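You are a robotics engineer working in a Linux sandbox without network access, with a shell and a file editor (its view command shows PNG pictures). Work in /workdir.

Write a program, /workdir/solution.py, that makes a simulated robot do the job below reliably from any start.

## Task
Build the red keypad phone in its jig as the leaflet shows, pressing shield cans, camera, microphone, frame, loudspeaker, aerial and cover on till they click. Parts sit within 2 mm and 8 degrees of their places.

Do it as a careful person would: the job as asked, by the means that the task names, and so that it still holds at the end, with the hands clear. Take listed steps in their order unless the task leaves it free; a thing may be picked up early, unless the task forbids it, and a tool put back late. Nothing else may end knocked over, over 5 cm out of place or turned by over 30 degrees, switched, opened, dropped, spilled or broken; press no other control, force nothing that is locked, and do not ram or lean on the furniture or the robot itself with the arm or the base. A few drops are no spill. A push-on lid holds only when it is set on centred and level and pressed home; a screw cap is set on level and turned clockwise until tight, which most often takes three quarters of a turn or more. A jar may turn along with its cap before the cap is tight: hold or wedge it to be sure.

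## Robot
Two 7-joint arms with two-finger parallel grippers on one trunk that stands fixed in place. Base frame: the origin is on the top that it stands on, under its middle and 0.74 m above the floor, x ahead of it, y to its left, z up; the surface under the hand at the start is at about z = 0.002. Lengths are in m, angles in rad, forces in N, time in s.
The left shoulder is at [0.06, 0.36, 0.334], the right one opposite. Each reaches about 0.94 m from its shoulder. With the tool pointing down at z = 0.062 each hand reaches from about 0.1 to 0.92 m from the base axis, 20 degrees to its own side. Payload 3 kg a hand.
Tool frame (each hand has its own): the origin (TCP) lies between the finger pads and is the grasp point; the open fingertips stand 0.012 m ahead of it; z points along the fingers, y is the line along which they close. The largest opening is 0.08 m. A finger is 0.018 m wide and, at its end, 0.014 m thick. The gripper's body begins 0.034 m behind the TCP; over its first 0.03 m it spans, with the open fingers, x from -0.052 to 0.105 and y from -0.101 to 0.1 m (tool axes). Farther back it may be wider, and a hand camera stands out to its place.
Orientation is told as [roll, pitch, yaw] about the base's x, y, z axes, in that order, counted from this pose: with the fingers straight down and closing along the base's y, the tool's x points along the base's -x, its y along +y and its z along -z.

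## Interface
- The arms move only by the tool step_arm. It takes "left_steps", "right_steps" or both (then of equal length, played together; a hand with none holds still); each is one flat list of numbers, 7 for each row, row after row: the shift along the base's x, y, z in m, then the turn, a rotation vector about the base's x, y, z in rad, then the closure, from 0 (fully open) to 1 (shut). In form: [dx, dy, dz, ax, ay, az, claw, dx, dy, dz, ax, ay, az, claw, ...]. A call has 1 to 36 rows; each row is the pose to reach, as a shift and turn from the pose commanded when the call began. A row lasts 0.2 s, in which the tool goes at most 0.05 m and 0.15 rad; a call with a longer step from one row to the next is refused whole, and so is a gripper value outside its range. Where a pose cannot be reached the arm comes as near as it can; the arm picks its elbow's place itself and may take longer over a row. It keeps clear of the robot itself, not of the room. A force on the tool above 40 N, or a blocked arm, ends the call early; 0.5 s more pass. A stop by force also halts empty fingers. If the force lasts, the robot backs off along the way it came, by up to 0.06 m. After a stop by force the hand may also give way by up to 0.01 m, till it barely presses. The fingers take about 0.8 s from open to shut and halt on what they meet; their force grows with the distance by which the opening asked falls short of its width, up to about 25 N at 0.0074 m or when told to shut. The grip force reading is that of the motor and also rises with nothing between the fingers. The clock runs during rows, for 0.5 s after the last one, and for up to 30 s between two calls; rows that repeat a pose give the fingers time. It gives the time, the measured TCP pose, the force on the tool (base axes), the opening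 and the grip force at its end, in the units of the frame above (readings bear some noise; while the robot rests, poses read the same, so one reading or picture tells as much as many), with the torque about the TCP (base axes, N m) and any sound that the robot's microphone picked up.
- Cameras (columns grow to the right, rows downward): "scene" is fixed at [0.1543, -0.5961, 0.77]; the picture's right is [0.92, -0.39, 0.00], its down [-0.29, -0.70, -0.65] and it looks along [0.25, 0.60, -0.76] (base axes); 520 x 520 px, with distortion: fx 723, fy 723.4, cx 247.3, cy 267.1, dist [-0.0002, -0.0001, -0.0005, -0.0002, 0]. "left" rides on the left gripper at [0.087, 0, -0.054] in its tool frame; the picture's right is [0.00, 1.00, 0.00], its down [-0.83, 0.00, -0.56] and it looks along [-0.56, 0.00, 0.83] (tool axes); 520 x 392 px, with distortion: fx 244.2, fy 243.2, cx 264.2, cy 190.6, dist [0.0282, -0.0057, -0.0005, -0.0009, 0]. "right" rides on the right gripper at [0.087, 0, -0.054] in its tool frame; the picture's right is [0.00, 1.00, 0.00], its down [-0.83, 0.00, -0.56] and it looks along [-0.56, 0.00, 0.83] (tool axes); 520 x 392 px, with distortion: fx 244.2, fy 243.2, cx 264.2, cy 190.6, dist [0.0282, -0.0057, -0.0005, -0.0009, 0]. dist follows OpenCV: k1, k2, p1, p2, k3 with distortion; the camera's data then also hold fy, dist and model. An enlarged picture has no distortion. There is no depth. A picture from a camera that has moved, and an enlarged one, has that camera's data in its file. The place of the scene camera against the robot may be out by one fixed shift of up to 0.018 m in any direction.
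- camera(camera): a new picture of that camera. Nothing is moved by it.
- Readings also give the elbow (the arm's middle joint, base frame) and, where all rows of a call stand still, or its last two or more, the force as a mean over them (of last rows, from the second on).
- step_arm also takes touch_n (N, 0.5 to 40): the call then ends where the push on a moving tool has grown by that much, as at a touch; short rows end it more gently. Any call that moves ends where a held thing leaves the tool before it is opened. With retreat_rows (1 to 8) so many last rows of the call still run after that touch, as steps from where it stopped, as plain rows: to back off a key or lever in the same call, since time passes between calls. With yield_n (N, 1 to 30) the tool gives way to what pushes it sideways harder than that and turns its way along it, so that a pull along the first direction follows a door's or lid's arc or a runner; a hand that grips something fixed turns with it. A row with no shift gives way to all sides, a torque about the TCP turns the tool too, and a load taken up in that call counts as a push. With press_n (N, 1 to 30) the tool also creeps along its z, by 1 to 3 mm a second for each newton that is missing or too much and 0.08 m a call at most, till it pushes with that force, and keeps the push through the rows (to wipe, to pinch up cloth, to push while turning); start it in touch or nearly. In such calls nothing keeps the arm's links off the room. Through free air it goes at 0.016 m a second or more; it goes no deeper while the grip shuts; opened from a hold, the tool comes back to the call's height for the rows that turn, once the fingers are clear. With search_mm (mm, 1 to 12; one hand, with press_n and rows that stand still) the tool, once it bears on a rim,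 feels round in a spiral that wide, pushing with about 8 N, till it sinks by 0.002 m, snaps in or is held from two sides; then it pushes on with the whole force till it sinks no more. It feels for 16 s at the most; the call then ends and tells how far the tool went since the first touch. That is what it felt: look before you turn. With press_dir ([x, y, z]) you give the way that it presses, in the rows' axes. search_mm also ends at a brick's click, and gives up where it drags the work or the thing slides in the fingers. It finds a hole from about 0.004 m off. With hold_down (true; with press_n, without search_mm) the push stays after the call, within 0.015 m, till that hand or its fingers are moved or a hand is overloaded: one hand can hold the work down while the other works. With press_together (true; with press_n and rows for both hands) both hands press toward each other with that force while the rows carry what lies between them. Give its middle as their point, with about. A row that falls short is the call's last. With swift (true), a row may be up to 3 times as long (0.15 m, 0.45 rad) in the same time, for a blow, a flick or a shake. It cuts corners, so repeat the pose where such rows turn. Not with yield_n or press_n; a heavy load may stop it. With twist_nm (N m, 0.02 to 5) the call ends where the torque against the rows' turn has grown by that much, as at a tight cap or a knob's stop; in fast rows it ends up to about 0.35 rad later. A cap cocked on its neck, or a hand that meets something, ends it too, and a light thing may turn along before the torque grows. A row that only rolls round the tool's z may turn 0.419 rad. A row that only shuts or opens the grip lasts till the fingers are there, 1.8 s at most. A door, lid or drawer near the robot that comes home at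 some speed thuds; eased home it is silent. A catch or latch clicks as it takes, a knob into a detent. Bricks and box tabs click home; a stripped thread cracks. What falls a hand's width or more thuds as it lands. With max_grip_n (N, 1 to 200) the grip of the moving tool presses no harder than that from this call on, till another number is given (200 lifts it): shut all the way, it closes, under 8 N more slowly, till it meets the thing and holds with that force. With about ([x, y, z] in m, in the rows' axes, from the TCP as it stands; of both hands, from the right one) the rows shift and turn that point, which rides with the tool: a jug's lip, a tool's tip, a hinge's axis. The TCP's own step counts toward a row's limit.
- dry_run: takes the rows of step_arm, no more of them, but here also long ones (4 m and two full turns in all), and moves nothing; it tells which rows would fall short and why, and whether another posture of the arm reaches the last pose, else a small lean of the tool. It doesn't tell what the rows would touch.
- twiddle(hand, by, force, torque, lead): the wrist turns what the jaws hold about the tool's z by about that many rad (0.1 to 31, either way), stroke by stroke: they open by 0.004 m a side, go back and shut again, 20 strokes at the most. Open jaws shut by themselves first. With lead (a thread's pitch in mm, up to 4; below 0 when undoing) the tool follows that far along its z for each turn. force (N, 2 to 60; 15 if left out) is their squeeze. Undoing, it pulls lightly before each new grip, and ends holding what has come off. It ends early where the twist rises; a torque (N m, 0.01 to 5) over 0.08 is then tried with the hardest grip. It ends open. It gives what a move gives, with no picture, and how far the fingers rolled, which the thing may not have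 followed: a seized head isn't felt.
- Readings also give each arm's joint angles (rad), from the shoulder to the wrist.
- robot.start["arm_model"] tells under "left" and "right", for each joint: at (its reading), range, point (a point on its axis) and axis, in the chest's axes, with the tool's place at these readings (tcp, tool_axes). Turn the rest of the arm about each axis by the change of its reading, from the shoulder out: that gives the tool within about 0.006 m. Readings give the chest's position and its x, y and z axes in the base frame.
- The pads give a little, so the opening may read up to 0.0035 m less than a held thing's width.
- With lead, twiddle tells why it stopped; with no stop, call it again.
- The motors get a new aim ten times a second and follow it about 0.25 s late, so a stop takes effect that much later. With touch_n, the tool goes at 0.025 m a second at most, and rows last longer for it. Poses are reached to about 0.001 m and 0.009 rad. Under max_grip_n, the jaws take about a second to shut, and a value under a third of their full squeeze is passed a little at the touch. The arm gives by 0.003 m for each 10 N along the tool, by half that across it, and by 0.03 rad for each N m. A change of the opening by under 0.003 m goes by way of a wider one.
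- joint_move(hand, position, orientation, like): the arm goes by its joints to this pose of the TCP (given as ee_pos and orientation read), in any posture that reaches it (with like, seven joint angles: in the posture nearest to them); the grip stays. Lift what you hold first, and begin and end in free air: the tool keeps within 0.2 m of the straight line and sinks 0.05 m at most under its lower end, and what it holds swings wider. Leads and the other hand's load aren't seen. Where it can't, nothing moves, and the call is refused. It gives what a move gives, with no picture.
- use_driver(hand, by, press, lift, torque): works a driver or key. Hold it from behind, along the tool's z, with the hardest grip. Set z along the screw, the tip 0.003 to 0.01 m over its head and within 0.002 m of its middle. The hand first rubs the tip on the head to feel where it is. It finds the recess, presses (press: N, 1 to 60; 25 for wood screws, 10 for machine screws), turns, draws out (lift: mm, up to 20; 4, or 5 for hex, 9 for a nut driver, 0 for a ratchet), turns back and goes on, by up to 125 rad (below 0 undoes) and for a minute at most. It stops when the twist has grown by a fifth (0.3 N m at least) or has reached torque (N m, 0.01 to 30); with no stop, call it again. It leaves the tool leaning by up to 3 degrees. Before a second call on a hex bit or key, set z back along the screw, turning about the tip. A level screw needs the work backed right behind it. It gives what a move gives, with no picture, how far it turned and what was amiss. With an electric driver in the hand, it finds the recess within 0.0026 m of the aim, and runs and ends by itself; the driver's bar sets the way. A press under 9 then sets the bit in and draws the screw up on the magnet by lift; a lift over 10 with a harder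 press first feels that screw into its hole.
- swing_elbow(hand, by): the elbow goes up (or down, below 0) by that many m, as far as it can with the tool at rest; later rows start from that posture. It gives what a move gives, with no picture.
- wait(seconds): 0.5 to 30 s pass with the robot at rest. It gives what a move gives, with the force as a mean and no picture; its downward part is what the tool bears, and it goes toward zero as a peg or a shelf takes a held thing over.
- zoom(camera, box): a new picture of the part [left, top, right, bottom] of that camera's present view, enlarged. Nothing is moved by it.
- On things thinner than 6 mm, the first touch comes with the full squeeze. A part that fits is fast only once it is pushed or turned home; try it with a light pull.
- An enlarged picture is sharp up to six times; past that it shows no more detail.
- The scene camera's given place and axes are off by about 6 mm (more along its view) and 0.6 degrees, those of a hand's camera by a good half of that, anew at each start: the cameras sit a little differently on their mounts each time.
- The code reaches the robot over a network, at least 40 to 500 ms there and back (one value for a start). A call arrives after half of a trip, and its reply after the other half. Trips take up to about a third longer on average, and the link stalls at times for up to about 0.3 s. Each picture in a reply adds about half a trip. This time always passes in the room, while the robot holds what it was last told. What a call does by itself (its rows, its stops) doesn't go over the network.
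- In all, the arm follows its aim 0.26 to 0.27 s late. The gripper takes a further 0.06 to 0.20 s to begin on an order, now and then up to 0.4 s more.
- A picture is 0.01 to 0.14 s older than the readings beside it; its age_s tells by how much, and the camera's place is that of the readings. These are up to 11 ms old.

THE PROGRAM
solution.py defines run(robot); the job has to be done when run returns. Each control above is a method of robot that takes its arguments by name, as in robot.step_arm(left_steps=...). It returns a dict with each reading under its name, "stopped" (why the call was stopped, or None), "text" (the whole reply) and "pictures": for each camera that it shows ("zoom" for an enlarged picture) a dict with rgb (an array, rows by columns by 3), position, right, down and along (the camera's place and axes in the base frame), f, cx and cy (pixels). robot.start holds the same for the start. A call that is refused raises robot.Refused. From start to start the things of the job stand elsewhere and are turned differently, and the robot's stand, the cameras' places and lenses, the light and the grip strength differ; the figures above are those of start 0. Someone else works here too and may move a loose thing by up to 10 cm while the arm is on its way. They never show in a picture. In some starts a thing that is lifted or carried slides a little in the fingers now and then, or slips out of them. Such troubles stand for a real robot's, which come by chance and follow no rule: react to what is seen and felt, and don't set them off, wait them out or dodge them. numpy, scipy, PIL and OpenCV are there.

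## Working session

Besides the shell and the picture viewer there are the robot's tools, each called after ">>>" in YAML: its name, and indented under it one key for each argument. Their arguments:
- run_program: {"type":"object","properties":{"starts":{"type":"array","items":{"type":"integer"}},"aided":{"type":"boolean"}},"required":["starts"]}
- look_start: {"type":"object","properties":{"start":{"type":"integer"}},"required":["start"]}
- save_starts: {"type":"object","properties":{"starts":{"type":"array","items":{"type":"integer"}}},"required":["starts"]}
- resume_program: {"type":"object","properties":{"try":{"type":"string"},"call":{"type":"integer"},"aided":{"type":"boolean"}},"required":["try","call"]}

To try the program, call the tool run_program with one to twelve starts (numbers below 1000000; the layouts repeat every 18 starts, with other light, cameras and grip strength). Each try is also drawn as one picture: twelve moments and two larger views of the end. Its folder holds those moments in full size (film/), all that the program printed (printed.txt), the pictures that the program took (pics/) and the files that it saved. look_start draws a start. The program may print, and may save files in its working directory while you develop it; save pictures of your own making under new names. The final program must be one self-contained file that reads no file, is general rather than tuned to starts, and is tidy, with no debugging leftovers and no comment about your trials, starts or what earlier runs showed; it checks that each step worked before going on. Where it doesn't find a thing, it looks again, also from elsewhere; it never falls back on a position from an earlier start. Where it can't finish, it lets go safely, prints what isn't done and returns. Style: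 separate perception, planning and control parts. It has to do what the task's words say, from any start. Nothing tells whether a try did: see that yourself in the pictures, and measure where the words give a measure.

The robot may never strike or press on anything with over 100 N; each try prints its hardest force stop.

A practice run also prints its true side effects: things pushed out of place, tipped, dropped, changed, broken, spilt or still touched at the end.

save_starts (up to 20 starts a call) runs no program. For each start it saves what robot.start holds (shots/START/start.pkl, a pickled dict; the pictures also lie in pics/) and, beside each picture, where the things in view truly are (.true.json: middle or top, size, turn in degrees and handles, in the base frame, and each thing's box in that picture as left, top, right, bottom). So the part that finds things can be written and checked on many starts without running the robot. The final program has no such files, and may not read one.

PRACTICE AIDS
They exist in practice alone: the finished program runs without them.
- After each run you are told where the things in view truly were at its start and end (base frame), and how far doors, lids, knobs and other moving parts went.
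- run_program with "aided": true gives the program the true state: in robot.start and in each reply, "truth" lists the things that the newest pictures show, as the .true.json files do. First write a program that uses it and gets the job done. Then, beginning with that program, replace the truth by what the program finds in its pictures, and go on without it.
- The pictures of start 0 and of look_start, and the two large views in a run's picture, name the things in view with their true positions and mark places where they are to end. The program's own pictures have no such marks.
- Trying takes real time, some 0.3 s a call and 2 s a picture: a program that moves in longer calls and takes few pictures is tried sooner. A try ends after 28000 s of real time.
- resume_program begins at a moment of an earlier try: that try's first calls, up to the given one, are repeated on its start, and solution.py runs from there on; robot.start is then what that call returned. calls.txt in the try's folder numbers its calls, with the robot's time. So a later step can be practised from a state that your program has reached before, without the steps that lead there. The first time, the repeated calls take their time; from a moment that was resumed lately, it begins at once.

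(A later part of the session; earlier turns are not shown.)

```bash
cd /workdir; cat src/d_survey.py src/d_find.py
```

```text
# ======================================================================================
# Perception: the bench
# ======================================================================================

TALLEST, LEAFLET_SLOPE = 275.0, 1.38


def is_marking(model, T, view, others):
    """Whether what looks like the thing at T has rather the colours that another one bears there."""
    points = apply(T, model.face_points)
    seen = view.sample(view.project(points)[None], 1.0)[0]
    own = colour_match(seen, model.colours[model.face_owners]).mean()
    for other, place in others:
        labels = other.label_at(apply(inverse(place), points))
        if other.radius > model.radius and np.mean(colour_match(seen, other.colours[labels]) * other.known[labels]) > own + 0.05:
            return True
    return False


def blends_in(model, T, others):
    """Whether a larger thing has the colours that this one would show at T."""
    for other, place in others:
        labels = other.label_at(apply(inverse(place) @ T, model.face_points))
        alike = colour_match(model.colours[model.face_owners], other.colours[labels]) * other.known[labels]
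        if other.radius > model.radius and alike.mean() > 0.5:
            return True
    return False


def sightings(model, sheets, rest, enough=0.6, others=()):
    """The places where the pictures may show the thing, as (score, pose), the likeliest first."""
    found = []
    for sheet in list(sheets):
        for match, T in sheet.search(model, rest, 3):
            views = [view for view in sheet.views if view.sees(model.rim(T)).mean() > 0.1]
            if views and match > 0.25:
                result = fit(model, T, views, 1.5 + model.radius / 20)
                found.append((match * result.score / (1 + 2 * is_marking(model, result.pose, views[0], others)), result.pose))
        if any(score > enough for score, _ in found):
            sheets.insert(0, sheets.pop(sheets.index(sheet)))
            break
    return sorted(found, key=lambda sighting: -sighting[0])


def locate(model, thought, view):
    """The merit and pose of the best match for a thing that lies a short way at most from where it is thought to."""
    as_thought = fit(model, thought, [view])
    leads = sightings(model, [close_sheet(view, model, thought, 16)], thought[2, 3])
    merit, T = max([(as_thought.score**3, as_thought.pose), *leads], key=lambda lead: lead[0])
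    return merit, model.turned_to(T, yaw_of(thought))


def apart(A, B):
    return np.linalg.norm(A[:2, 3] - B[:2, 3])


def is_low(rgb):
    """Nothing tall on the bench is blue or green."""
    return is_green(rgb) | ((rgb[..., 2] > 1.6 * rgb[..., 0]) & (rgb[..., 2] > 60))


def beyond(model, T, points):
    """How far the points lie outside the thing's outline, seen from above; negative inside."""
    local = (points[..., :2] - T[:2, 3]) @ levelled(T)[:2, :2]
    return np.max(np.abs(local) - model.size[:2] / 2, axis=-1)


def covers(model, T, points, margin=0.0):
    return beyond(model, T, points) < margin


def top_of(model, T):
    return T[2, 3] + model.size[2] + model.radius * np.sin(tilt_of(T))


class Ground:
    """Where the mats lie, where they are bare, and what stands tall on them."""

    CELL = 2.5
    CORNER = np.array([0.0, -1000.0])
    SHAPE = (400, 800)

    def __init__(self, views):
        self.views = views
        xy = np.moveaxis(np.indices(self.SHAPE), 0, -1) * self.CELL + self.CORNER
        self.points = np.dstack([xy, np.full(self.SHAPE, MAT_TOP)])
        self.blue, self.green = (self._large_areas(test) for test in (is_blue, is_green))
        self.blue_mat, self.green_mat = self._hull(self.blue), self._hull(self.green)

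    def _large_areas(self, test):
        seen = np.any([view.shows(test, self.points) for view in self.views], axis=0)
        labels, _ = label(binary_opening(seen, iterations=2))
        return (labels > 0) & (np.bincount(labels.ravel())[labels] * self.CELL**2 > 9000)

    def _hull(self, cells):
        hull = np.zeros(self.SHAPE, np.uint8)
        if cells.any():
            cv2.fillConvexPoly(hull, cv2.convexHull(np.int32(np.argwhere(cells)[:, ::-1])), 1)
        return hull > 0

    def cell_of(self, points):
        cells = np.round((points[..., :2] - self.CORNER) / self.CELL).astype(int)
        return tuple(np.moveaxis(np.clip(cells, 0, np.array(self.SHAPE) - 1), -1, 0))

    def height_at(self, points):
        cells = self.cell_of(points)
        return MAT_TOP * (self.blue_mat[cells] | self.green_mat[cells])

    def tall_things(self, flat_things, where):
        """Heights at the points of all that hides the mats and is not known to be flat."""
        blue_zone, green_zone = (np.maximum.accumulate(mat, axis=0) for mat in (self.blue_mat, self.green_mat))
        green_zone = np.maximum.accumulate(green_zone[:, ::-1], axis=1)[:, ::-1]
        hidden = (blue_zone | green_zone) & ~self.blue & ~self.green
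        for model, T in flat_things:
            hidden &= ~covers(model, T, self.points, 6)
        hidden = binary_opening(hidden, iterations=4)
        ahead = np.cumsum(hidden, axis=0)
        depth = (ahead - np.maximum.accumulate(ahead * ~hidden, axis=0)) * self.CELL
        limit = np.where(blue_zone, np.minimum(LEAFLET_SLOPE * depth, TALLEST), TALLEST * hidden)
        heights = limit[self.cell_of(where)]
        for z in np.arange(TALLEST, 20, -15):
            points = np.dstack([where, np.full(heights.shape, z)])
            past = [view.shows(is_low, points) for view in self.views]
            heights[np.any(past, axis=0) & (heights > z)] = z
        return heights


class Bench:
    """What is known of the things on the bench."""

    def __init__(self):
        self.jig, self.trays, self.parts = phone_kit()
        self.ground = None
        self.stands = []  # the pedestals that the parts have left

    def loose(self):
        return [part for part in self.parts if not part.fitted]

    def things(self, but=()):
        known = [thing for thing in [self.jig, *self.trays, *self.parts] if thing.pose is not None]
        return [(thing.model, thing.pose) for thing in known if thing not in but] + self.stands

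    def neighbours(self, part, T):
        """The other parts that may hide some of this one at T."""
        return [(other.model, other.pose) for other in self.parts if other is not part and other.pose is not None
                and apart(other.pose, T) < other.model.radius + part.model.radius + 8]

    def close_to(self, part, T):
        """The stray parts that the fingers may meet when they go for this one at T."""
        return [other for other in self.parts if other is not part and other.pose is not None and not other.placed
                and not self.stands_on_tray(other) and covers(other.model, other.pose, part.model.rim(T), 18).any()]

    def find_jig(self, sheets):
        leads = sightings(self.jig.model, sheets, MAT_TOP)
        if leads and leads[0][0] > 0.4:
            self.jig.pose = self.jig.model.turned_to(leads[0][1], -np.pi / 2)
        return self.jig.pose is not None

    def credence(self, part, model, T):
        """How far to trust a sighting of the part in this guise. Its other sides are plain, and easily mistaken."""
        if model is part.guises[0]:
            return 1.0
        return 0.0 if blends_in(model, T, self.things(but=[part])) else 0.8

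    def find_part(self, part, sheets, least):
        """Takes the best sighting that is at least this good, and tells how good it is. Places that have failed count less."""
        leads = [(score * self.credence(part, model, T), T) for model in part.likely_guises
                 for score, T in sightings(model, sheets, part.rest, others=self.things(but=[part]))]
        leads = [(score / 2 ** sum(apart(T, miss) < 12 for miss in part.misses), T) for score, T in leads if score > least]
        if not leads:
            return 0.0
        scores, poses = zip(*sorted(leads, key=lambda lead: -lead[0]))
        yaw = -np.pi / 2 if part.pose is None else yaw_of(part.pose)
        poses = [T for i, T in enumerate(poses) if all(apart(T, before) > 12 for before in poses[:i])]
        part.pose, *part.leads = [part.model.turned_to(T, yaw) for T in poses[:4]]
        return scores[0]

    def lead_at(self, part, T, view):
        """The merit and pose of the best match near T, in any guise that the part may have."""
        leads = [(model, *locate(model, T, view)) for model in part.likely_guises]
        return max(((merit * self.credence(part, model, there), there) for model, merit, there in leads), key=lambda lead: lead[0])

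    def guise_at(self, part, T, views):
        """The model that suits the part as it lies near T, and its pose."""
        def rated(model):
            merit, there = locate(model, T, views[0])
            result = measure(model, there, views, self.neighbours(part, T))
            rating = np.sqrt(merit) * result.evidence * corner_likeness(model, result.pose, views[0])
            sunk = depth_in(self.things(but=[part]), self.ground, apply(result.pose, [(0, 0, model.size[2] / 2)])) > 0.5
            if model is not part.guises[0] and (sunk or tilt_of(result.pose) > 0.6 or result.score < 0.55):
                rating = 0.0
            log("    guise", part.guises.index(model), "%.2f" % merit, "sup %.2f like %.2f marks %.2f corner %.2f E %.2f cred %.1f" % (result.support, result.likeness, result.marks, corner_likeness(model, result.pose, views[0]), rating, self.credence(part, model, result.pose)), desc(result.pose), "sunk" * bool(sunk))
            return rating * self.credence(part, model, result.pose), model, there

        return max(map(rated, part.likely_guises), key=lambda rating: rating[0])[1:]

    def find_trays(self, sheets):
        for tray in self.trays:
            own = [part.pose[:3, 3] for part in self.loose() if part.tray is tray and part.pose is not None]
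            leads = [(score * covers(tray.model, T, np.reshape(own, (-1, 3)), -8).sum(), T)
                     for score, T in sightings(tray.model, sheets, MAT_TOP, enough=1.0)]
            score, T = max(leads, key=lambda lead: lead[0], default=(0, None))
            if score > 0.2 * max(len(own), 1):
                tray.pose = tray.model.turned_to(T, -np.pi / 2)

    def take_stock(self, sheets):
        for part in self.parts:
            self.find_part(part, sheets, 0.25)
        self.find_trays(sheets)
        for part in self.parts:
            if part.pose is not None and part.tray and part.tray.pose is not None:
                part.pose = part.model.turned_to(part.pose, yaw_of(part.tray.pose))

    @staticmethod
    def stands_on_tray(part):
        tray = part.tray
        return (tray is not None and tray.pose is not None and abs(part.pose[2, 3] - part.rest) < 2
                and covers(tray.model, tray.pose, part.pose[:3, 3]))

    def lies_on_a_part(self, part):
        return any(covers(other.model, other.pose, part.pose[:3, 3]) for other in self.parts
                   if other is not part and other.pose is not None and other.pose[2, 3] < part.pose[2, 3])

    def move_with_load(self, carrier, T):
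        """Notes that a tray or the jig has gone to T, and with it all that lies on it."""
        def moved_on(place):
            return T @ inverse(carrier.pose) @ place if covers(carrier.model, carrier.pose, place[:3, 3]) else place

        self.stands = [(model, moved_on(place)) for model, place in self.stands]
        for part in self.parts:
            part.pose = None if part.pose is None else moved_on(part.pose)
        carrier.pose = T

    def blocker(self, part):
        """A stray part that lies on this one or on the jig."""
        for other in self.parts:
            if other is not part and other.pose is not None and not other.placed and (other.model.radius < 40 or other.tries):
                rim = other.model.rim(other.pose)
                on_part = other.model.radius < part.model.radius and covers(part.model, part.pose, rim, 3).any()
                if on_part or covers(self.jig.model, self.jig.pose, rim, -1).any():
                    return other
        return None

    def laid_after(self, part):
        return [(other.model, other.place) for other in self.parts[self.parts.index(part) + 1:] if other.placed]

    def shake(self):
        """Notes that the fitted parts that still lie open to view have to be checked again."""
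        for part in self.parts:
            if part.fitted:
                depths = depths_in(self.laid_after(part), self.ground, apply(part.pose, part.model.face_points))
                part.shaken = np.mean(depths < 0) > 0.35
        for part in self.parts:
            part.fitted &= not part.shaken

    def measure_hosts(self, part, looks):
        """Fits the parts that carry others anew, as they shift a little under each press."""
        if part.model.radius > 60:
            align(self.jig.model, self.jig.pose, looks, self.neighbours(self.jig, self.jig.pose) + [(part.model, part.place)])
            return
        part.host.pose = align(part.host.model, part.host.pose, looks, self.neighbours(part.host, part.host.pose))
        log("   host", part.host.name, desc(inverse(self.jig.pose) @ part.host.pose))
        for other in self.parts:
            if other.fitted and other.model.radius < 60:
                other.pose = other.place
            elif other.fitted and other is not part.host and any(guest.host is other for guest in self.loose()):
                result = fit(other.model, other.pose, [views[-1] for views in looks], 1.0, LEVEL, self.neighbours(other, other.pose))
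                log("   host", other.name, desc(inverse(self.jig.pose) @ result.pose), "sup %.2f vis %.2f" % (result.support, result.visible))
                if result.support > 0.5 and result.visible > 0.08:
                    other.pose = between(other.pose, result.pose, 0.6)

    def drop(self, part):
        """Takes a part that was lost in the air to lie on what is under it."""
        T = levelled(part.pose)
        part.pose = at_height(T, np.median(self.heights_under(part, T)))

    def heights_under(self, part, T):
        return depths_in(self.things(but=[part]), self.ground, part.model.rim(T) * [1, 1, 0])


def twist(part):
    return abs(wrap(yaw_of(part.model.turned_to(part.pose, yaw_of(part.place))) - yaw_of(part.place)))


def misfit(part):
    """How far the part's outline lies from its place: sideways, and upward."""
    off = part.model.rim(part.model.turned_to(part.pose, yaw_of(part.place))) - part.model.rim(part.place)
    return np.linalg.norm(off.mean(0)[:2]) + part.model.radius * twist(part) / 2, off[:, 2].max()


def would_click_askew(part):
    return part.press and not part.clicked and twist(part) > 0.085 + 0.003 * part.tries


def lies_in_place(part):
    """Whether the part is in its pocket, or, if it has yet to click, in the pocket's mouth."""
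    sideways, up = misfit(part)
    if part.press:
        return sideways < (3.0 if part.clicked else 1.7) and up < CLICK_RISE + 1.4 and not would_click_askew(part)
    leeway = 1 + 0.2 * min(part.nudges, 2)
    return max(sideways, up) < 1.2 * leeway and tilt_of(part.pose) < 0.08 * leeway


def lies_near_place(part):
    sideways, up = misfit(part)
    return sideways < 3.5 and up < 5 and not would_click_askew(part)


# ======================================================================================
# Perception: searching for a model anywhere in the pictures from one camera place
# ======================================================================================


class Sheet:
    """The pictures from one camera place, laid out on a level plane. Rows run along y, columns along x."""

    PLANE = 10.0
    DIRECTIONS = 8

    def __init__(self, views, middle, half_size, cell):
        self.views, self.cell, self.eye = views, cell, views[0].camera[:3, 3]
        self.corner = np.array(middle[:2]) - half_size
        size = np.ceil(2 * np.broadcast_to(half_size, 2) / cell / 8).astype(int) * 8
        self.image, self.valid = np.zeros((*size[::-1], 3), np.float32), np.zeros(size[::-1], bool)
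        corners = np.float32([(0, 0), (size[0], 0), size, (0, size[1])]) / 4 + np.float32(size) * 3 / 8
        coarse = self.ground(np.moveaxis(np.mgrid[3.5:size[1]:8, 3.5:size[0]:8][::-1], 0, -1))
        for view in views:
            seen = np.kron(view.sees(coarse, margin=6), np.ones((8, 8), bool))
            warp = cv2.getPerspectiveTransform(corners, np.float32(view.project(self.ground(corners))))
            self.image[seen] = cv2.warpPerspective(view.image, warp, tuple(map(int, size)), borderMode=cv2.BORDER_REPLICATE,
                                                   flags=cv2.INTER_LINEAR | cv2.WARP_INVERSE_MAP)[seen]
            self.valid |= seen
        self.levels = {}

    def ground(self, cells):
        xy = self.corner + cells * self.cell
        return np.concatenate([xy, np.full((*xy.shape[:-1], 1), self.PLANE)], axis=-1)

    def level(self, shrink):
        """The sheet at a coarser scale, and per direction how clear an edge lies at or next to each cell."""
        if shrink not in self.levels:
            image = cv2.resize(self.image, None, fx=1 / shrink, fy=1 / shrink, interpolation=cv2.INTER_AREA)
            valid = cv2.erode(np.uint8(self.valid[::shrink, ::shrink]), np.ones((3, 3)))
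            gx, gy = (cv2.Sobel(image, cv2.CV_32F, k, 1 - k, scale=1 / 8) for k in (1, 0))
            xx, xy, yy = ((a * b).sum(-1) for a, b in ((gx, gx), (gx, gy), (gy, gy)))
            edges = []
            for angle in np.arange(self.DIRECTIONS) * 2 * np.pi / self.DIRECTIONS:
                along = (xx - yy) * np.float32(np.cos(angle)) + 2 * xy * np.float32(np.sin(angle))
                edge = np.maximum(along / (xx + yy + 0.045**2), 0) * valid
                edges.append(np.uint8(40 * edge + 60 * cv2.dilate(edge, np.ones((3, 3)))))
            self.levels[shrink] = image, valid, edges
        return self.levels[shrink]

    def maps(self, model, cells_per_radius):
        """The scale that suits the model, and at that scale the maps of edges and of the model's colours."""
        shrink = int(np.clip(2 ** np.round(np.log2(model.radius / cells_per_radius / self.cell)), 1, 8))
        image, valid, edges = self.level(shrink)
        return shrink, edges, [np.uint8(100 * colour_match(image, shade) * valid) for shade in model.template[3]]

    def direction(self, normals):
        angles = np.arctan2(normals[..., 1], normals[..., 0])
        return np.round(angles / np.pi * self.DIRECTIONS).astype(int) % self.DIRECTIONS

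    def search(self, model, rest, count):
        """The likeliest level poses of a thing whose underside is at about the height rest, with their scores."""
        shrink, edges, faces = self.maps(model, 22)
        rows, columns = edges[0].shape
        top = rest + model.patches[0].z
        scale = (self.eye[2] - self.PLANE) / (self.eye[2] - top) / self.cell / shrink
        pad = int(model.radius * scale) + 2
        edges, faces = ([np.pad(m, pad).astype(np.uint16) for m in maps] for maps in (edges, faces))
        points, normals, spots, _, shade_of = model.template

        def total(maps, which, offsets):
            sums = np.zeros((rows, columns), np.uint16)
            for k, (x, y) in zip(which, np.round(offsets[:, :2] * scale).astype(int) + pad):
                sums += maps[k][y:y + rows, x:x + columns]
            return sums.astype(np.float32) / (100 * len(which))

        period = 2 * np.pi / model.symmetry if model.symmetry else 1e-3
        best, yaws = np.zeros((2, rows, columns), np.float32)
        for yaw in np.linspace(0, period, int(period * model.radius * scale / 2.2) + 1, endpoint=False):
            turn = flat(0, 0, 0, yaw)
            score = total(edges, self.direction(apply(turn, normals)), apply(turn, points))
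            score *= total(faces, shade_of, apply(turn, spots))
            yaws[score > best] = yaw
            np.maximum(best, score, out=best)
        found = []
        for _ in range(count):
            row, column = np.unravel_index(best.argmax(), best.shape)
            ray = self.ground(np.array([column, row]) * shrink + (shrink - 1) / 2) - self.eye
            middle = self.eye + ray * (top - self.eye[2]) / ray[2]
            found.append((float(best[row, column]), flat(*middle[:2], rest, yaws[row, column])))
            cv2.circle(best, (int(column), int(row)), int(0.6 * model.radius * scale) + 1, 0, -1)
        return found

    def rate(self, model, maps, turns, places):
        """Scores for many poses, given as rotation matrices (n, 3, 3) and positions (n, 3)."""
        shrink, edges, faces = maps
        points, normals, spots, _, shade_of = model.template

        def cells(local):
            rays = local @ turns.transpose(0, 2, 1) + (places - self.eye)[:, None]
            xy = self.eye[:2] + rays[..., :2] * (self.PLANE - self.eye[2]) / rays[..., 2:]
            return ((xy - self.corner) / self.cell + 0.5) / shrink

        def mean(layers, which, at):
            at = np.clip(at.astype(int), 0, np.array(layers[0].shape[::-1]) - 1)
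            return np.array(layers)[which, at[..., 1], at[..., 0]].mean(1) / 100

        at = cells(points)
        along = cells(points + np.cross(UP, normals)) - at
        return mean(edges, self.direction(along[..., ::-1] * [1, -1]), at) * mean(faces, shade_of, cells(spots))


def close_sheet(view, model, T, spare):
    """A sheet of one picture, round a thing at T."""
    eye = view.camera[:3, 3]
    stretch = (eye[2] - Sheet.PLANE) / (eye[2] - T[2, 3] - model.size[2])
    return Sheet([view], eye + stretch * (T[:3, 3] - eye), stretch * (model.radius + spare), model.radius / 44)


def hunt(model, T, views, cover=()):
    """The pose of a thing that may lie aslant near T, by trying many poses and narrowing down on the best."""
    random = np.random.default_rng(0)
    sheets = [close_sheet(view, model, T, 25) for view in views]
    ray = T[:3, 3] - sheets[0].eye
    spread = np.array([1.0, 1.0, 6.0, 0.35, 0.35, 0.15])
    guesses = random.normal(0, spread, (6000, 6)) + [0, 0, 3, 0, 0, 0]
    for detail, rounds in ((11, (0.4, 0.3, 0.2)), (22, (0.15, 0.1, 0.06))):
        maps = [sheet.maps(model, detail) for sheet in sheets]
        for share in rounds:
            turns = Rotation.from_rotvec(guesses[:, 3:]).as_matrix() @ T[:3, :3]
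            places = T[:3, 3] + guesses[:, :3] + guesses[:, 2:3] * [*ray[:2] / ray[2], 0]
            places += model.size[2] * (T[:3, 2] - turns[:, :, 2])
            score = np.prod([sheet.rate(model, m, turns, places) for sheet, m in zip(sheets, maps)], axis=0)
            best = np.argsort(-score)[:150]
            guesses = np.vstack([guesses[best], np.repeat(guesses[best], 12, 0) + random.normal(0, share * spread, (1800, 6))])
    fits = []
    for i in best[::25]:
        start = pose(places[i])
        start[:3, :3] = turns[i]
        fits.append(fit(model, fit(model, start, views, 1.0, FREE, cover).pose, views, 0.7, FREE, cover))
    return max(fits, key=lambda f: f.score)


def corner_likeness(model, T, view):
    """How well the corners show the thing's colour; it tells which way a cut corner points."""
    body = model.patches[0]
    pixels = view.project(apply(T, np.c_[0.92 * body.outline, np.full(len(body.outline), body.z)]))
    return float(colour_match(view.sample(pixels[None])[0], model.colours[0]).mean())


def measure(model, T, views, cover=()):
    """The pose of a thing near T from two pictures, the steeper one first."""
    result = resolve(model, T, views, cover)
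    if model.symmetry == 1 and model.radius < 20:
        turned = fit(model, result.pose @ flat(0, 0, 0, np.pi), views, 0.7, FREE, cover)
        result = max(result, turned, key=lambda f: f.support + corner_likeness(model, f.pose, views[0]))
    if result.support < 0.65 and model.radius < 20:
        result = max(result, resolve(model, T @ flat(0, 0, 0, np.pi / 2), views, cover), key=lambda f: f.score)
    if result.support < 0.65:
        result = max(result, hunt(model, T, views, cover), key=lambda f: f.score)
    return result


def laid_flat(model, T, views, levels, cover=()):
    """A pose that is level but for noise, fitted as level, and on one of the levels if it is near that."""
    if tilt_of(T) > max(0.025, 0.7 / model.radius):
        return T
    T = fit(model, levelled(T), views, 0.7, UPRIGHT, cover).pose
    rise = min(np.array(levels) - T[2, 3], key=abs)
    return fit(model, along_sight(T, views[-1], rise), views[-1:], 0.7, LEVEL, cover).pose if abs(rise) < 1 else T


def align(model, T, looks, cover):
    """Fits a thing of known height in the last picture of two looks, and shifts the looks till they agree on it."""
    fits = [fit(model, T, views[-1:], 1.5, LEVEL, cover) for views in looks]
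    if any(result.support < 0.5 or result.visible < 0.08 for result in fits):
        return T
    agreed = between(fits[0].pose, fits[1].pose, 0.65)
    for result, views in zip(fits, looks):
        for view in views:
            view.tool = agreed @ inverse(result.pose) @ view.tool
    return agreed


def measure_held(model, view, held):
    """Fits a part in the fingers, in the tool's frame. As they close it may ride up and roll, but hardly slide or twist."""
    freedom = np.array([0.2, 1, 3, 0.2, 0.1, 0.02]) if model.radius < 25 else np.array([3, 3, 3, 0.05, 0.05, 0.1])
    fits = []
    for rise, reach in ((0, 1.5), (-1.5, 1.5), (1.5, 1.5), (0, 4)):
        fits.append(fit(model, view.tool @ pose((0, 0, rise)) @ held, [view], reach, freedom, axes=view.tool))
        if fits[-1].support > 0.7:
            break
    best = max(fits, key=lambda f: f.support)
    return replace(best, pose=inverse(view.tool) @ best.pose)
```

```bash
cd /workdir; cat src/f_task.py
```

```text
# ======================================================================================
# Planning: grasps
# ======================================================================================

FULL_OPENING, HALF_FINGER = 80.2, 8.9
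SPARE = 5.0  # by which the open fingers are wider than the part
NEAR_BASE = 162.0  # nearer than this to an arm's base, a part is hard to grip
RAKE_RUN_UP = 22.0  # the hand comes in low from this far out, as an arm's base widens higher up
HAUL = 32.0  # how far a tray may be drawn out


def finger_points(narrow, wide):
    """The undersides of both fingertips, over a range of openings, in the tool's frame."""
    x = np.linspace(-HALF_FINGER, HALF_FINGER, 19)
    y = np.arange(narrow / 2, wide / 2 + 14.2, 0.7)
    x, y = (grid.ravel() for grid in np.meshgrid(x, np.r_[-y, y]))
    return np.c_[x, y, np.full(len(x), TIP)]


def depths_in(things, ground, points):
    """How deep the points lie under the top of the things or the ground; negative where they are clear."""
    depths = ground.height_at(points) - points[:, 2]
    for model, T in things:
        if np.linalg.norm(T[:2, 3] - points[0, :2]) < model.radius + 130:
            local = apply(inverse(T), points)
            depths = np.maximum(depths, model.height_at(local) - local[:, 2])
    return depths


def depth_in(things, ground, points):
    return depths_in(things, ground, points).max()


def backed(T, distance):
    return shifted(T, -distance * T[:3, 2])


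def hover(T, height=TRAVEL_HEIGHT):
    return at_height(backed(T, 10), max(height, T[2, 3] + 8))


def carrying_height(things, points, tools):
    """The height of the TCP at which the points, in the frame of each of the tool poses, pass over all things."""
    top = max(top_of(model, T) for model, T in things)
    return max(top, 18) + 5 - min((points @ T[2, :3]).min() for T in tools)


def turned_about(point, turn):
    return pose(point) @ pose(turn=turn) @ pose(-np.array(point))


def leaned(T, lean, inset=2.0):
    """The tool's pose T, leaned so that a point near the fingertips' lower corner takes the place of their middle.

    A positive lean lifts the camera; a negative one draws the back of the hand away.
    """
    return T @ pose((0, 0, TIP), (0, lean, 0)) @ pose((np.clip(lean / 0.3, -1, 1) * (HALF_FINGER - inset), 0, -TIP))


@dataclass
class Grasp:
    grip: Grip
    width: float
    opening: float
    turn: float  # by which a symmetric part is taken round
    hold: np.ndarray  # the tool's pose on the turned part, once that is in the fingers
    skew: np.ndarray  # from there to the tool's pose while the fingers close
    cost: float
    hand: object = None
    onward: tuple = ()  # the tool poses over and at the goal
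    grounded: bool = False  # the part is so thin that the fingertips must touch what it lies on
    roll_over: float = 0.0  # by which the part is tipped before it is let go

    @property
    def squeeze(self):
        """By how much the opening asked for falls short of the width; the fingers are never told to shut."""
        return min(self.grip.squeeze, self.width - 4.3)

    def tool_at(self, T):
        return T @ flat(0, 0, 0, self.turn) @ self.hold @ self.skew


def tool_on(grip, shift, tip, flip):
    """The tool's pose square on a part, with the fingertips at the height tip."""
    if grip.axis == ACROSS:
        return tool_down(0, shift, tip + TIP, flip + np.pi / 2)
    return tool_down(shift, 0, tip + TIP, flip)


def fitting_grasps(part, _):
    """The ways to hold a part for fitting it. Skewed ones keep the hand's body off a thing beside the part."""
    symmetry = part.model.symmetry or 8
    for (rank, grip), step, flip in itertools.product(enumerate(part.grips), range(symmetry), (0, np.pi)):
        width, turn = part.model.size[grip.axis], 2 * np.pi * step / symmetry
        for shift in grip.shifts:
            hold = tool_on(grip, shift, grip.tip, flip)
            dislike = (abs(shift) - abs(grip.shifts[0])) / 10 + 3 * rank + 5 * bool(step and part.tray)
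            yield Grasp(grip, width, width + SPARE, turn, hold, np.eye(4), dislike)
            yield Grasp(grip, width, width + SPARE / 2, turn, hold, np.eye(4), dislike + 3)
            for side, roll in itertools.product((-1, 1), (0, 0.05, 0.1)) if part.model.radius > 60 else ():
                skew = turned_about((0, 0, TIP), (side * roll, 0, 0)) @ pose((0, side * (37.5 - width / 2), 0))
                yield Grasp(grip, width, FULL_OPENING, turn, hold, skew, dislike + 2 + 20 * roll)
        hold = leaned(tool_on(grip, 0, grip.tip, flip), -0.3)
        yield Grasp(grip, width, width + SPARE, turn, hold, np.eye(4), 3 * rank + 5 * bool(step and part.tray) + 4)


def leaning_grasps(part, T):
    """The ways for a part that lies aslant or out of easy reach. They only serve to lay it on the mat."""
    for grip, flip in itertools.product(part.grips, (0, np.pi)):
        width, length = part.model.size[[grip.axis, 1 - grip.axis]]
        x, y, z = -(T @ tool_on(grip, 0, 0, flip))[2, :3]
        roll, pitch = -np.arcsin(y), np.arctan2(x, z)  # these would set the tool upright
        leans = np.r_[np.radians([0, -15, 15, -26, 30, -34, 44, 48, 52]), [pitch, pitch / 2] if abs(pitch) > 0.04 else []]
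        shifts = (0, -length / 3, length / 3) if length > 15 or tilt_of(T) > 0.04 else (0,)
        for shift, lean, share in itertools.product(shifts, leans, (0, 0.5, 1) if abs(roll) > 0.04 else (0,)):
            askew = share * roll
            hold = leaned(tool_on(grip, shift, min(part.model.size[2] - 4.5, 1), flip), lean)
            skew = turned_about((0, 0, TIP), (askew, 0, 0)) @ pose((0, 0, abs(askew) * width / 2))
            dislike = 1 + 4 * abs(lean - pitch) + 12 * abs(askew) + abs(shift) / 5
            yield Grasp(grip, width * np.cos(askew), width + SPARE + 1, 0.0, hold, skew, dislike)


def any_grasps(part, T):
    return [*fitting_grasps(part, T), *leaning_grasps(part, T)]


def tipping_grasps(part, _):
    """The ways to tip a part over: the hand leans one way to grip it, and the other way to let it go."""
    for grip, flip, lean in itertools.product(part.grips, (0, np.pi), np.radians([-29, -22, -8])):
        width, length, height = part.model.size[[grip.axis, 1 - grip.axis, 2]]
        angle = np.radians(80) if height > length else min(np.radians(100) + np.arctan(height / length), np.radians(90) - lean)
        hold = leaned(tool_on(grip, 0, grip.tip, flip), lean)
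        yield Grasp(grip, width, width + SPARE, 0.0, hold, np.eye(4), 10 * (1 + 2 * lean + height / length) + 1, roll_over=angle)


def pad_contact(model, axis, tool):
    """The area of the pad that meets less of the part; the tool's pose is in the part's frame."""
    length, height = model.size[1 - axis], model.patches[0].z
    sides = np.mgrid[-1:1:2j, -length / 2 + 0.25:length / 2:0.5, 0.1:height:0.2].reshape(3, 2, -1).T
    sides[..., 0] *= model.size[axis] / 2
    x, _, z = apply(inverse(tool), sides[..., [axis, 1 - axis, 2]]).T
    return 0.1 * np.sum((np.abs(x) < HALF_FINGER) & (z < TIP) & (z > -5.3), axis=1).min()


def make_room(part, grasp, T, things, ground):
    """Raises the grasp until the fingers clear all round the part at T. Tells how much of a full hold is left."""
    tool = grasp.tool_at(T)
    depth = depth_in(things, ground, apply(tool, finger_points(grasp.width, grasp.opening + 1)))
    thickness = part.model.patches[0].z
    grasp.grounded = thickness < 2 and depth > -0.3
    lift = depth - 0.1 if grasp.grounded else max(0, depth + (0.3 if thickness < 4.6 else 0.9))
    ample = min(part.model.size[1 - grasp.grip.axis], 14) * min(thickness, 2.2)
    full = np.clip(pad_contact(part.model, grasp.grip.axis, grasp.hold @ grasp.skew), 0.7 * ample, ample)
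    grasp.hold = raised(grasp.hold, lift / T[2, 2])
    share = min(1, pad_contact(part.model, grasp.grip.axis, grasp.hold @ grasp.skew) / full)
    grasp.cost += 0.3 * lift + 10 * (1 - share)
    grasp.cost += sum(4 for failed in part.failed_grasps if np.abs(failed - tool)[:3, :3].max() < 0.2)
    return share


def tipped_pose(part, grasp, held, T):
    """Where the tool lets go of a part that is to fall over on to T. It stands on its far edge, if the hand gets that low."""
    tool = T @ grasp.hold @ pose(turn=(0, grasp.roll_over, 0))
    ahead, rim = np.cross(UP, tool[:3, 1]), part.model.rim(tool @ held) - T[:3, 3]
    edge = rim[rim[:, 2].argmin()]
    hand = (apply(tool, HAND_BALLS[:, :3])[:, 2] - HAND_BALLS[:, 3]).min() - T[2, 3] - ROOM_MARGIN - 1
    fingers = apply(tool, FINGER_CORNERS)[:, 2].min() - T[2, 3]
    length = part.model.size[1 - grasp.grip.axis]
    return shifted(tool, (length / 2 - edge @ ahead) * ahead + (1 - min(edge[2], hand, fingers)) * UP)


def retreat(part, grasp, release):
    """Where the open hand goes from the part. One that is tipped falls its way, so it draws back."""
    return backed(release, 5 + 0.8 * part.model.size[1 - grasp.grip.axis]) if grasp.roll_over else raised(release, 12)


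def release_pose(part, grasp, held, T, things, ground):
    """Where the tool lets go of a part that is to lie at T; held is the part's pose in the tool's frame."""
    if grasp.roll_over:
        return tipped_pose(part, grasp, held, T)
    exact = T @ inverse(held)
    turn = rotvec(exact @ inverse(levelled_tool(exact)))
    lean = tilt_of(grasp.hold @ FINGERS_DOWN)
    limit = max(0.35, lean - 0.3) if part.model.radius > 20 or lean > 0.1 else 0.0
    tool = pose(turn=turn * min(1, limit / (np.linalg.norm(turn) + 1e-9))) @ levelled_tool(exact)
    tool = shifted(tool, T[:3, 3] - (tool @ held)[:3, 3])
    outline = part.model.patches[0].outline
    sag = T[2, 3] - apply(tool @ held, np.c_[outline, 0 * outline[:, 0]])[:, 2].min()
    depth = depth_in(things, ground, apply(tool, finger_points(grasp.width, grasp.width + SPARE)))
    return raised(tool, max(depth, sag - 0.5) + 0.5)


def best_grasp(part, ways, start, goal, hands, things, ground):
    """The cheapest of the ways to take the part from start to goal; None if there is none. The goal may be None."""
    best, bound, least = None, 30.0, 0.65 if ways is fitting_grasps else 0.2
    grasps = [grasp for grasp in ways(part, start) if make_room(part, grasp, start, things, ground) > least]
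    for grasp in sorted(grasps, key=lambda grasp: grasp.cost):
        if grasp.cost >= bound:
            break
        tool = grasp.tool_at(start)
        if goal is not None:
            release = release_pose(part, grasp, inverse(grasp.hold), goal, things, ground)
            grasp.onward = hover(release), release
            if grasp.roll_over:
                grasp.onward += (retreat(part, grasp, release),)
            else:
                grasp.cost += 0.6 * ((release @ inverse(grasp.hold))[2, 3] - goal[2, 3])
        for hand in hands:
            cost = grasp.cost + hand.reluctance
            cost += hand.planner.effort([hover(tool), tool], grasp.onward) if cost < bound else 0
            if cost < bound:
                best, bound = replace(grasp, hand=hand, cost=cost), cost
    return best


def roomier_place(part, things, ground):
    """The nearest pose to which a hemmed-in part can be slid so that the fingers get round it; None if there is none."""
    things = [(model, T) for model, T in things if apart(T, part.pose) < model.radius + part.model.radius + 50]
    foot = part.model.rim(flat(0, 0, 0.8))
    steps = np.mgrid[-24:25:1.5, -24:25:1.5, -1.6:1.61:0.1].reshape(3, -1).T
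    steps = steps[np.argsort(np.linalg.norm(steps * [1, 1, 10], axis=1))]
    for spare in (SPARE + 6, SPARE + 1.5):
        fingers = [apply(tool_on(grip, 0, max(grip.tip, 0.8), 0), finger_points(width, width + spare)[::2])
                   for grip in part.grips for width in [part.model.size[grip.axis]]]
        for x, y, turn in steps:
            T = levelled(part.pose) @ flat(x, y, 0, turn)
            if (all(depth_in(things, ground, apply(between(levelled(part.pose), T, share), foot)) < 0 for share in (1, 0.5))
                    and any(depth_in(things, ground, apply(T, points)) < 0 for points in fingers)):
                return T if np.any([x, y, round(turn, 3)]) else None
    return None


def is_grippable(part, T, hands, things, ground):
    """Whether an upright hand gets round the part at T."""
    for grasp in leaning_grasps(part, T):
        if tilt_of(grasp.tool_at(T) @ FINGERS_DOWN) < 0.05 and make_room(part, grasp, T, things, ground) > 0.5:
            if any(hand.planner.effort([grasp.tool_at(T)]) < 15 for hand in hands):
                return True
    return False


def way_out(part, along, hands, things, ground):
    """How far a part has to be pushed along the line for a hand to get round it; None if something is in the way."""
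    foot = part.model.rim(raised(part.pose, 1.0))
    bedded = max(depth_in(things, ground, foot) + 0.5, 0)
    for distance in np.arange(6, 190, 6):
        there = foot + distance * along
        if depth_in(things, ground, there) > bedded or not hands[0].planner.is_open(there):
            return None
        T = shifted(part.pose, (distance - 6) * along)
        floor = depths_in(things, ground, part.model.rim(T) * [1, 1, 0])
        T = T if np.ptp(floor) > 0.5 else at_height(levelled(T), floor.max())
        if distance % 12 == 0 and is_grippable(part, T, hands, things, ground):
            return distance
    return None


def pushes(part, hands, things, ground):
    """The ways to push a part to where it can be gripped, as (cost, pose of the shut fingers beside it, shift)."""
    sole = finger_points(0, 1.5)[::2] * [1.1, 1, 1]
    for eighth in range(8):
        line = flat(*part.pose[:2, 3], 0, yaw_of(part.pose) + eighth * np.pi / 4)
        distance, rim = way_out(part, line[:3, 0], hands, things, ground), part.model.rim(inverse(line) @ part.pose)
        width = np.ptp(rim[:, 1])
        for quarter, aside in itertools.product((0, 1), width * np.array([0, -0.12, 0.12, -0.25, 0.25])) if distance else ():
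            ahead, across = np.roll(sole[:, :2].max(0), quarter)
            met = rim[np.abs(rim[:, 1] - aside) < across - 1]
            T = line @ tool_down(met[:, 0].min() - ahead - 1.5, aside, TIP, quarter * np.pi / 2)
            floors = [depth_in(things, ground, apply(shifted(T, gone * line[:3, 0]), sole)) for gone in range(0, distance + 12, 9)]
            met = met[(met[:, 0] < met[:, 0].min() + 3) & (met[:, 2] > floors[0] + 0.6)]
            if len(met) and max(floors) < floors[0] + 0.3:
                cost = distance / 20 + 4 * (eighth % 2) + 20 * abs(met[:, 1].mean()) / width + 8 / across
                yield cost, raised(T, floors[0] + 1.2), (distance + 2) * line[:3, 0]


def pushing(part, hands, things, ground):
    """For a part that cannot be gripped where it lies: a hand with its way to beside the part, and the shift."""
    for _, beside, shift in sorted(pushes(part, hands, things, ground), key=lambda push: push[0]):
        poses = [beside @ flat(0, 0, 0, flip) for flip in (0, np.pi)]
        choice = cheapest([(hand.reluctance, hand, hover(T), T) for T in poses for hand in hands
                           if hand.planner.effort([T]) + hand.planner.effort([shifted(T, shift)]) < 22])
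        if choice:
            return choice, shift
    return None, None


def fingertip_on(hands, spot, axis, things, ground):
    """A hand and its way to just over a spot, for setting the shut fingers on it.

    They stand side by side along the axis, or at need in another way that keeps them clear of the things.
    """
    options = []
    for hand, eighth, lean in itertools.product(hands, range(8), (0, -0.3)):
        yaw = eighth * np.pi / 4 + (np.pi / 2 if axis == ACROSS else 0)
        cost = hand.reluctance + abs(wrap(yaw_of(spot) + yaw - hand.yaw)) / 3 - 12 * lean + 8 * bool(eighth % 4)
        T = leaned(spot @ tool_down(0, 0, TIP + 1.2, yaw), lean, inset=0)
        if eighth % 4 == 0 or depth_in(things, ground, apply(T, finger_points(0, 0))) < -0.7:
            options.append((cost, hand, hover(T), T))
    return cheapest(options)


def from_base(hands, T):
    """The level way to T from the nearest arm's base."""
    return min(((T[:3, 3] - hand.planner.kinematics.shoulder) * [1, 1, 0] for hand in hands), key=np.linalg.norm)


def drift(part, aim, along):
    """The way that a part goes when a finger pushes it along a line through the aim: square to the side that is met."""
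    model = part.model
    met = np.argmin(unit((model.rim(part.pose) - aim) * [1, 1, 0]) @ along)
    return -part.pose[:3, :3] @ model.normals[model.owners == 0][met]


def raking(part, hands, things, ground):
    """For a part that lies too near an arm's base: a hand, and its way to set one of the open fingers beside the part.

    Closing the fingers then pushes the part away from the base.
    """
    middle, foot = part.pose[:3, 3], part.model.rim(raised(part.pose, 0.8))
    sweep, options = finger_points(part.model.size[:2].max(), FULL_OPENING)[::3], []
    away = unit(from_base(hands, part.pose))
    for turn, outward in itertools.product(np.radians(range(-72, 73, 12)), (0, 2, 4)):
        aim, along = middle + outward * away, apply(flat(0, 0, 0, turn), away)
        way, spot = drift(part, aim, along), aim + along * (((foot - aim) @ along).min() - 2)
        if way @ away > 0 and all(depth_in(things, ground, foot + gone * unit(way + along)) < 0 for gone in (10, 20, 32)):
            for side, lean in itertools.product((-1, 1), (0, -0.3, 0.6, 0.8, 0.86)):
                T = tool_down(*spot + (TIP + 1.5) * UP, np.arctan2(along[1], along[0]) - side * np.pi / 2)
                T = leaned(T, lean, inset=0) @ pose((0, side * FULL_OPENING / 2, 0))
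                outside = shifted(T, RAKE_RUN_UP * away + 3 * UP)
                if all(depth_in(things, ground, apply(there, sweep)) < -1 for there in (T, outside)):
                    cost = abs(lean) + 3 * abs(turn) - 3 * way @ along + outward
                    options += [(cost + hand.reluctance, hand, hover(outside), outside, T) for hand in hands]
    return cheapest(options)


def hauling(tray, stands, away, hands, things, ground):
    """For drawing a tray away from an arm's base by one of its empty pedestals: a hand with its way there, and the shift."""
    rim = tray.model.rim(raised(tray.pose, -3))
    others = [(model, T) for model, T in things if not covers(tray.model, tray.pose, T[:3, 3], -10)]
    for turn in (0, 0.4, -0.4, 0.8, -0.8):
        shift = HAUL * apply(flat(0, 0, 0, turn), away)
        if all(depth_in(others, ground, rim + share * shift) < 0 and hands[0].planner.is_open(rim + share * shift)
               for share in (0.6, 1.2)):
            grips = [at_height(T @ tool_down(0, 0, 0, yaw), TRAY_TOP + 2 + TIP) for _, T in stands for yaw in np.arange(4) * np.pi / 2]
            return cheapest([(hand.reluctance + apart(T, tray.pose) / 20, hand, hover(T), T) for T in grips for hand in hands
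                             if hand.planner.effort([shifted(T, shift)]) < 15]), shift
    return None, None


def free_places(part, near, margin, things, ground, room):
    """Some poses on the bare blue mat with a margin round the part, well apart and the nearest first."""
    bare = ground.blue_mat & (room.distance(ground.points) > 15)
    for model, T in things:
        bare &= ~covers(model, T, ground.points, 3)
    half = part.model.size[:2] / 2 + np.where(part.model.size[:2] < 80, margin, margin - 18)
    patch = np.mgrid[-1:1:13j, -1:1:13j, 0:1].reshape(3, -1).T * [*half, 0]
    spots, given = ground.points[::6, ::6][bare[::6, ::6]], []
    for spot, quarter in itertools.product(spots[np.argsort(np.linalg.norm(spots - near[:3, 3], axis=1))], (0, 1, -1, 2)):
        T = flat(*spot, yaw_of(near) + quarter * np.pi / 2)
        if len(given) < 32 and all(apart(T, before) > 50 for turn, before in given if turn == quarter):
            if bare[ground.cell_of(apply(T, patch))].all():
                given.append((quarter, T))
                yield T


# ======================================================================================
# Planning: where to look from, and where to wait
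# ======================================================================================

STATION_HEIGHT = 340.0
STATIONS = [(130, -30), (130, 250), (-70, 250), (-70, -310), (130, -310), (-70, -30)]  # from the jig's middle


def camera_at(position, yaw, pitch=0.0):
    T = flat(0, 0, 0, yaw) @ pose(turn=(0, pitch, 0)) @ FINGERS_DOWN
    return shifted(T, position - apply(T, NOMINAL_MOUNT[:3, 3]))


def cheapest(options):
    """Of (cost, hand, tool poses...) options, the hand and poses that are best once the arm's effort is added."""
    best, bound = None, np.inf
    for cost, hand, *poses in sorted(options, key=lambda option: option[0]):
        if cost < bound:
            cost += hand.planner.effort(poses)
            if cost < bound:
                best, bound = (hand, *poses), cost
    return best


def station(hands, x, y, height):
    """A hand and its pose for a wide look down on the spot."""
    options = []
    for hand, dx, yaw in itertools.product(hands, (0, 30, -40), (0, -0.45, 0.45)):
        T = camera_at(np.array([x + dx, y, height]), yaw, 0.42)
        far = np.linalg.norm(T[:2, 3] - hand.planner.kinematics.shoulder[:2])
        options.append((abs(dx) / 30 + 2 * abs(yaw) + min(hand.reluctance, 1) + far / 300, hand, T))
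    return cheapest(options)


def vantage(hand, point, yaw, height, slant, unlike=None):
    """A pose from which the camera sees the point from about this height and angle to the vertical.

    The line of sight differs from that of the view named unlike.
    """
    options = []
    for turn, lower, tip, pitch, aside in itertools.product(
            (0, -0.5, 0.5, -1, 1, -1.6, 1.6, -2.3, 2.3, np.pi), (0, 0.2, -0.3), (0, -0.2, 0.25), (0, 0.3, 0.55, -0.2),
            (0, -0.55, 0.55) if slant < 0.4 else (0,)):
        sight = apply(flat(0, 0, 0, yaw + turn), (-np.tan(slant + tip), aside, 1))
        T = camera_at(point + height * (1 - lower) * sight, yaw + turn, pitch)
        if (T[2, 3] > TRAVEL_HEIGHT - 1 and 0.1 < slant + tip + pitch < 1.05
                and (unlike is None or unit(sight) @ unit(unlike.camera[:3, 3] - point) < 0.93)):
            options.append((2 * abs(turn) + 8 * (abs(lower) + abs(tip) + abs(pitch) + abs(aside)), hand, T))
    best = cheapest(options)


def calibration_poses(hand, jig):
    """Near and far looks at the jig from many sides."""
    towards = jig.pose[:3, 3] - hand.planner.kinematics.shoulder
    poses = []
    for i, turn in enumerate(np.linspace(-2.5, 2.5, 11)):
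        yaw = np.arctan2(towards[1], towards[0]) + turn
        for height, slant in [(205, 0.17), (115, 0.65)][::1 if i % 2 else -1] + [(150, 0.85)]:
            back = np.array([np.cos(yaw), np.sin(yaw), 0]) * np.tan(slant)
            T = camera_at(jig.pose[:3, 3] + height * (UP - back), yaw)
            if hand.planner.effort([T]) < 7.5:
                poses.append(T)
                break
    return poses


def parking(hand, work):
    """A pose and a posture to wait in, which leave the other arm room over the place of work."""
    planner, options = hand.planner, []
    x, y, _ = planner.kinematics.shoulder
    column = np.array([[(*work, z, 60) for z in (100, 200, 300)]])
    for angle, height in itertools.product(np.radians([60, 45, 30, 15, 0, -15]), (430, 600)):
        T = tool_down(x + 320 * np.cos(angle), y + np.sign(y) * 320 * np.sin(angle), height, np.sign(y) * angle)
        q, cost = planner.postures(T)
        if len(q):
            crowding = np.maximum(120 - gaps(planner.body(q[cost.argmin()])[0][:, None], column), 0).sum()
            options.append((cost.min() - 2 * angle + height / 500 + crowding / 30, T, q[cost.argmin()]))
    return min(options, key=lambda option: option[0])[1:]
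```

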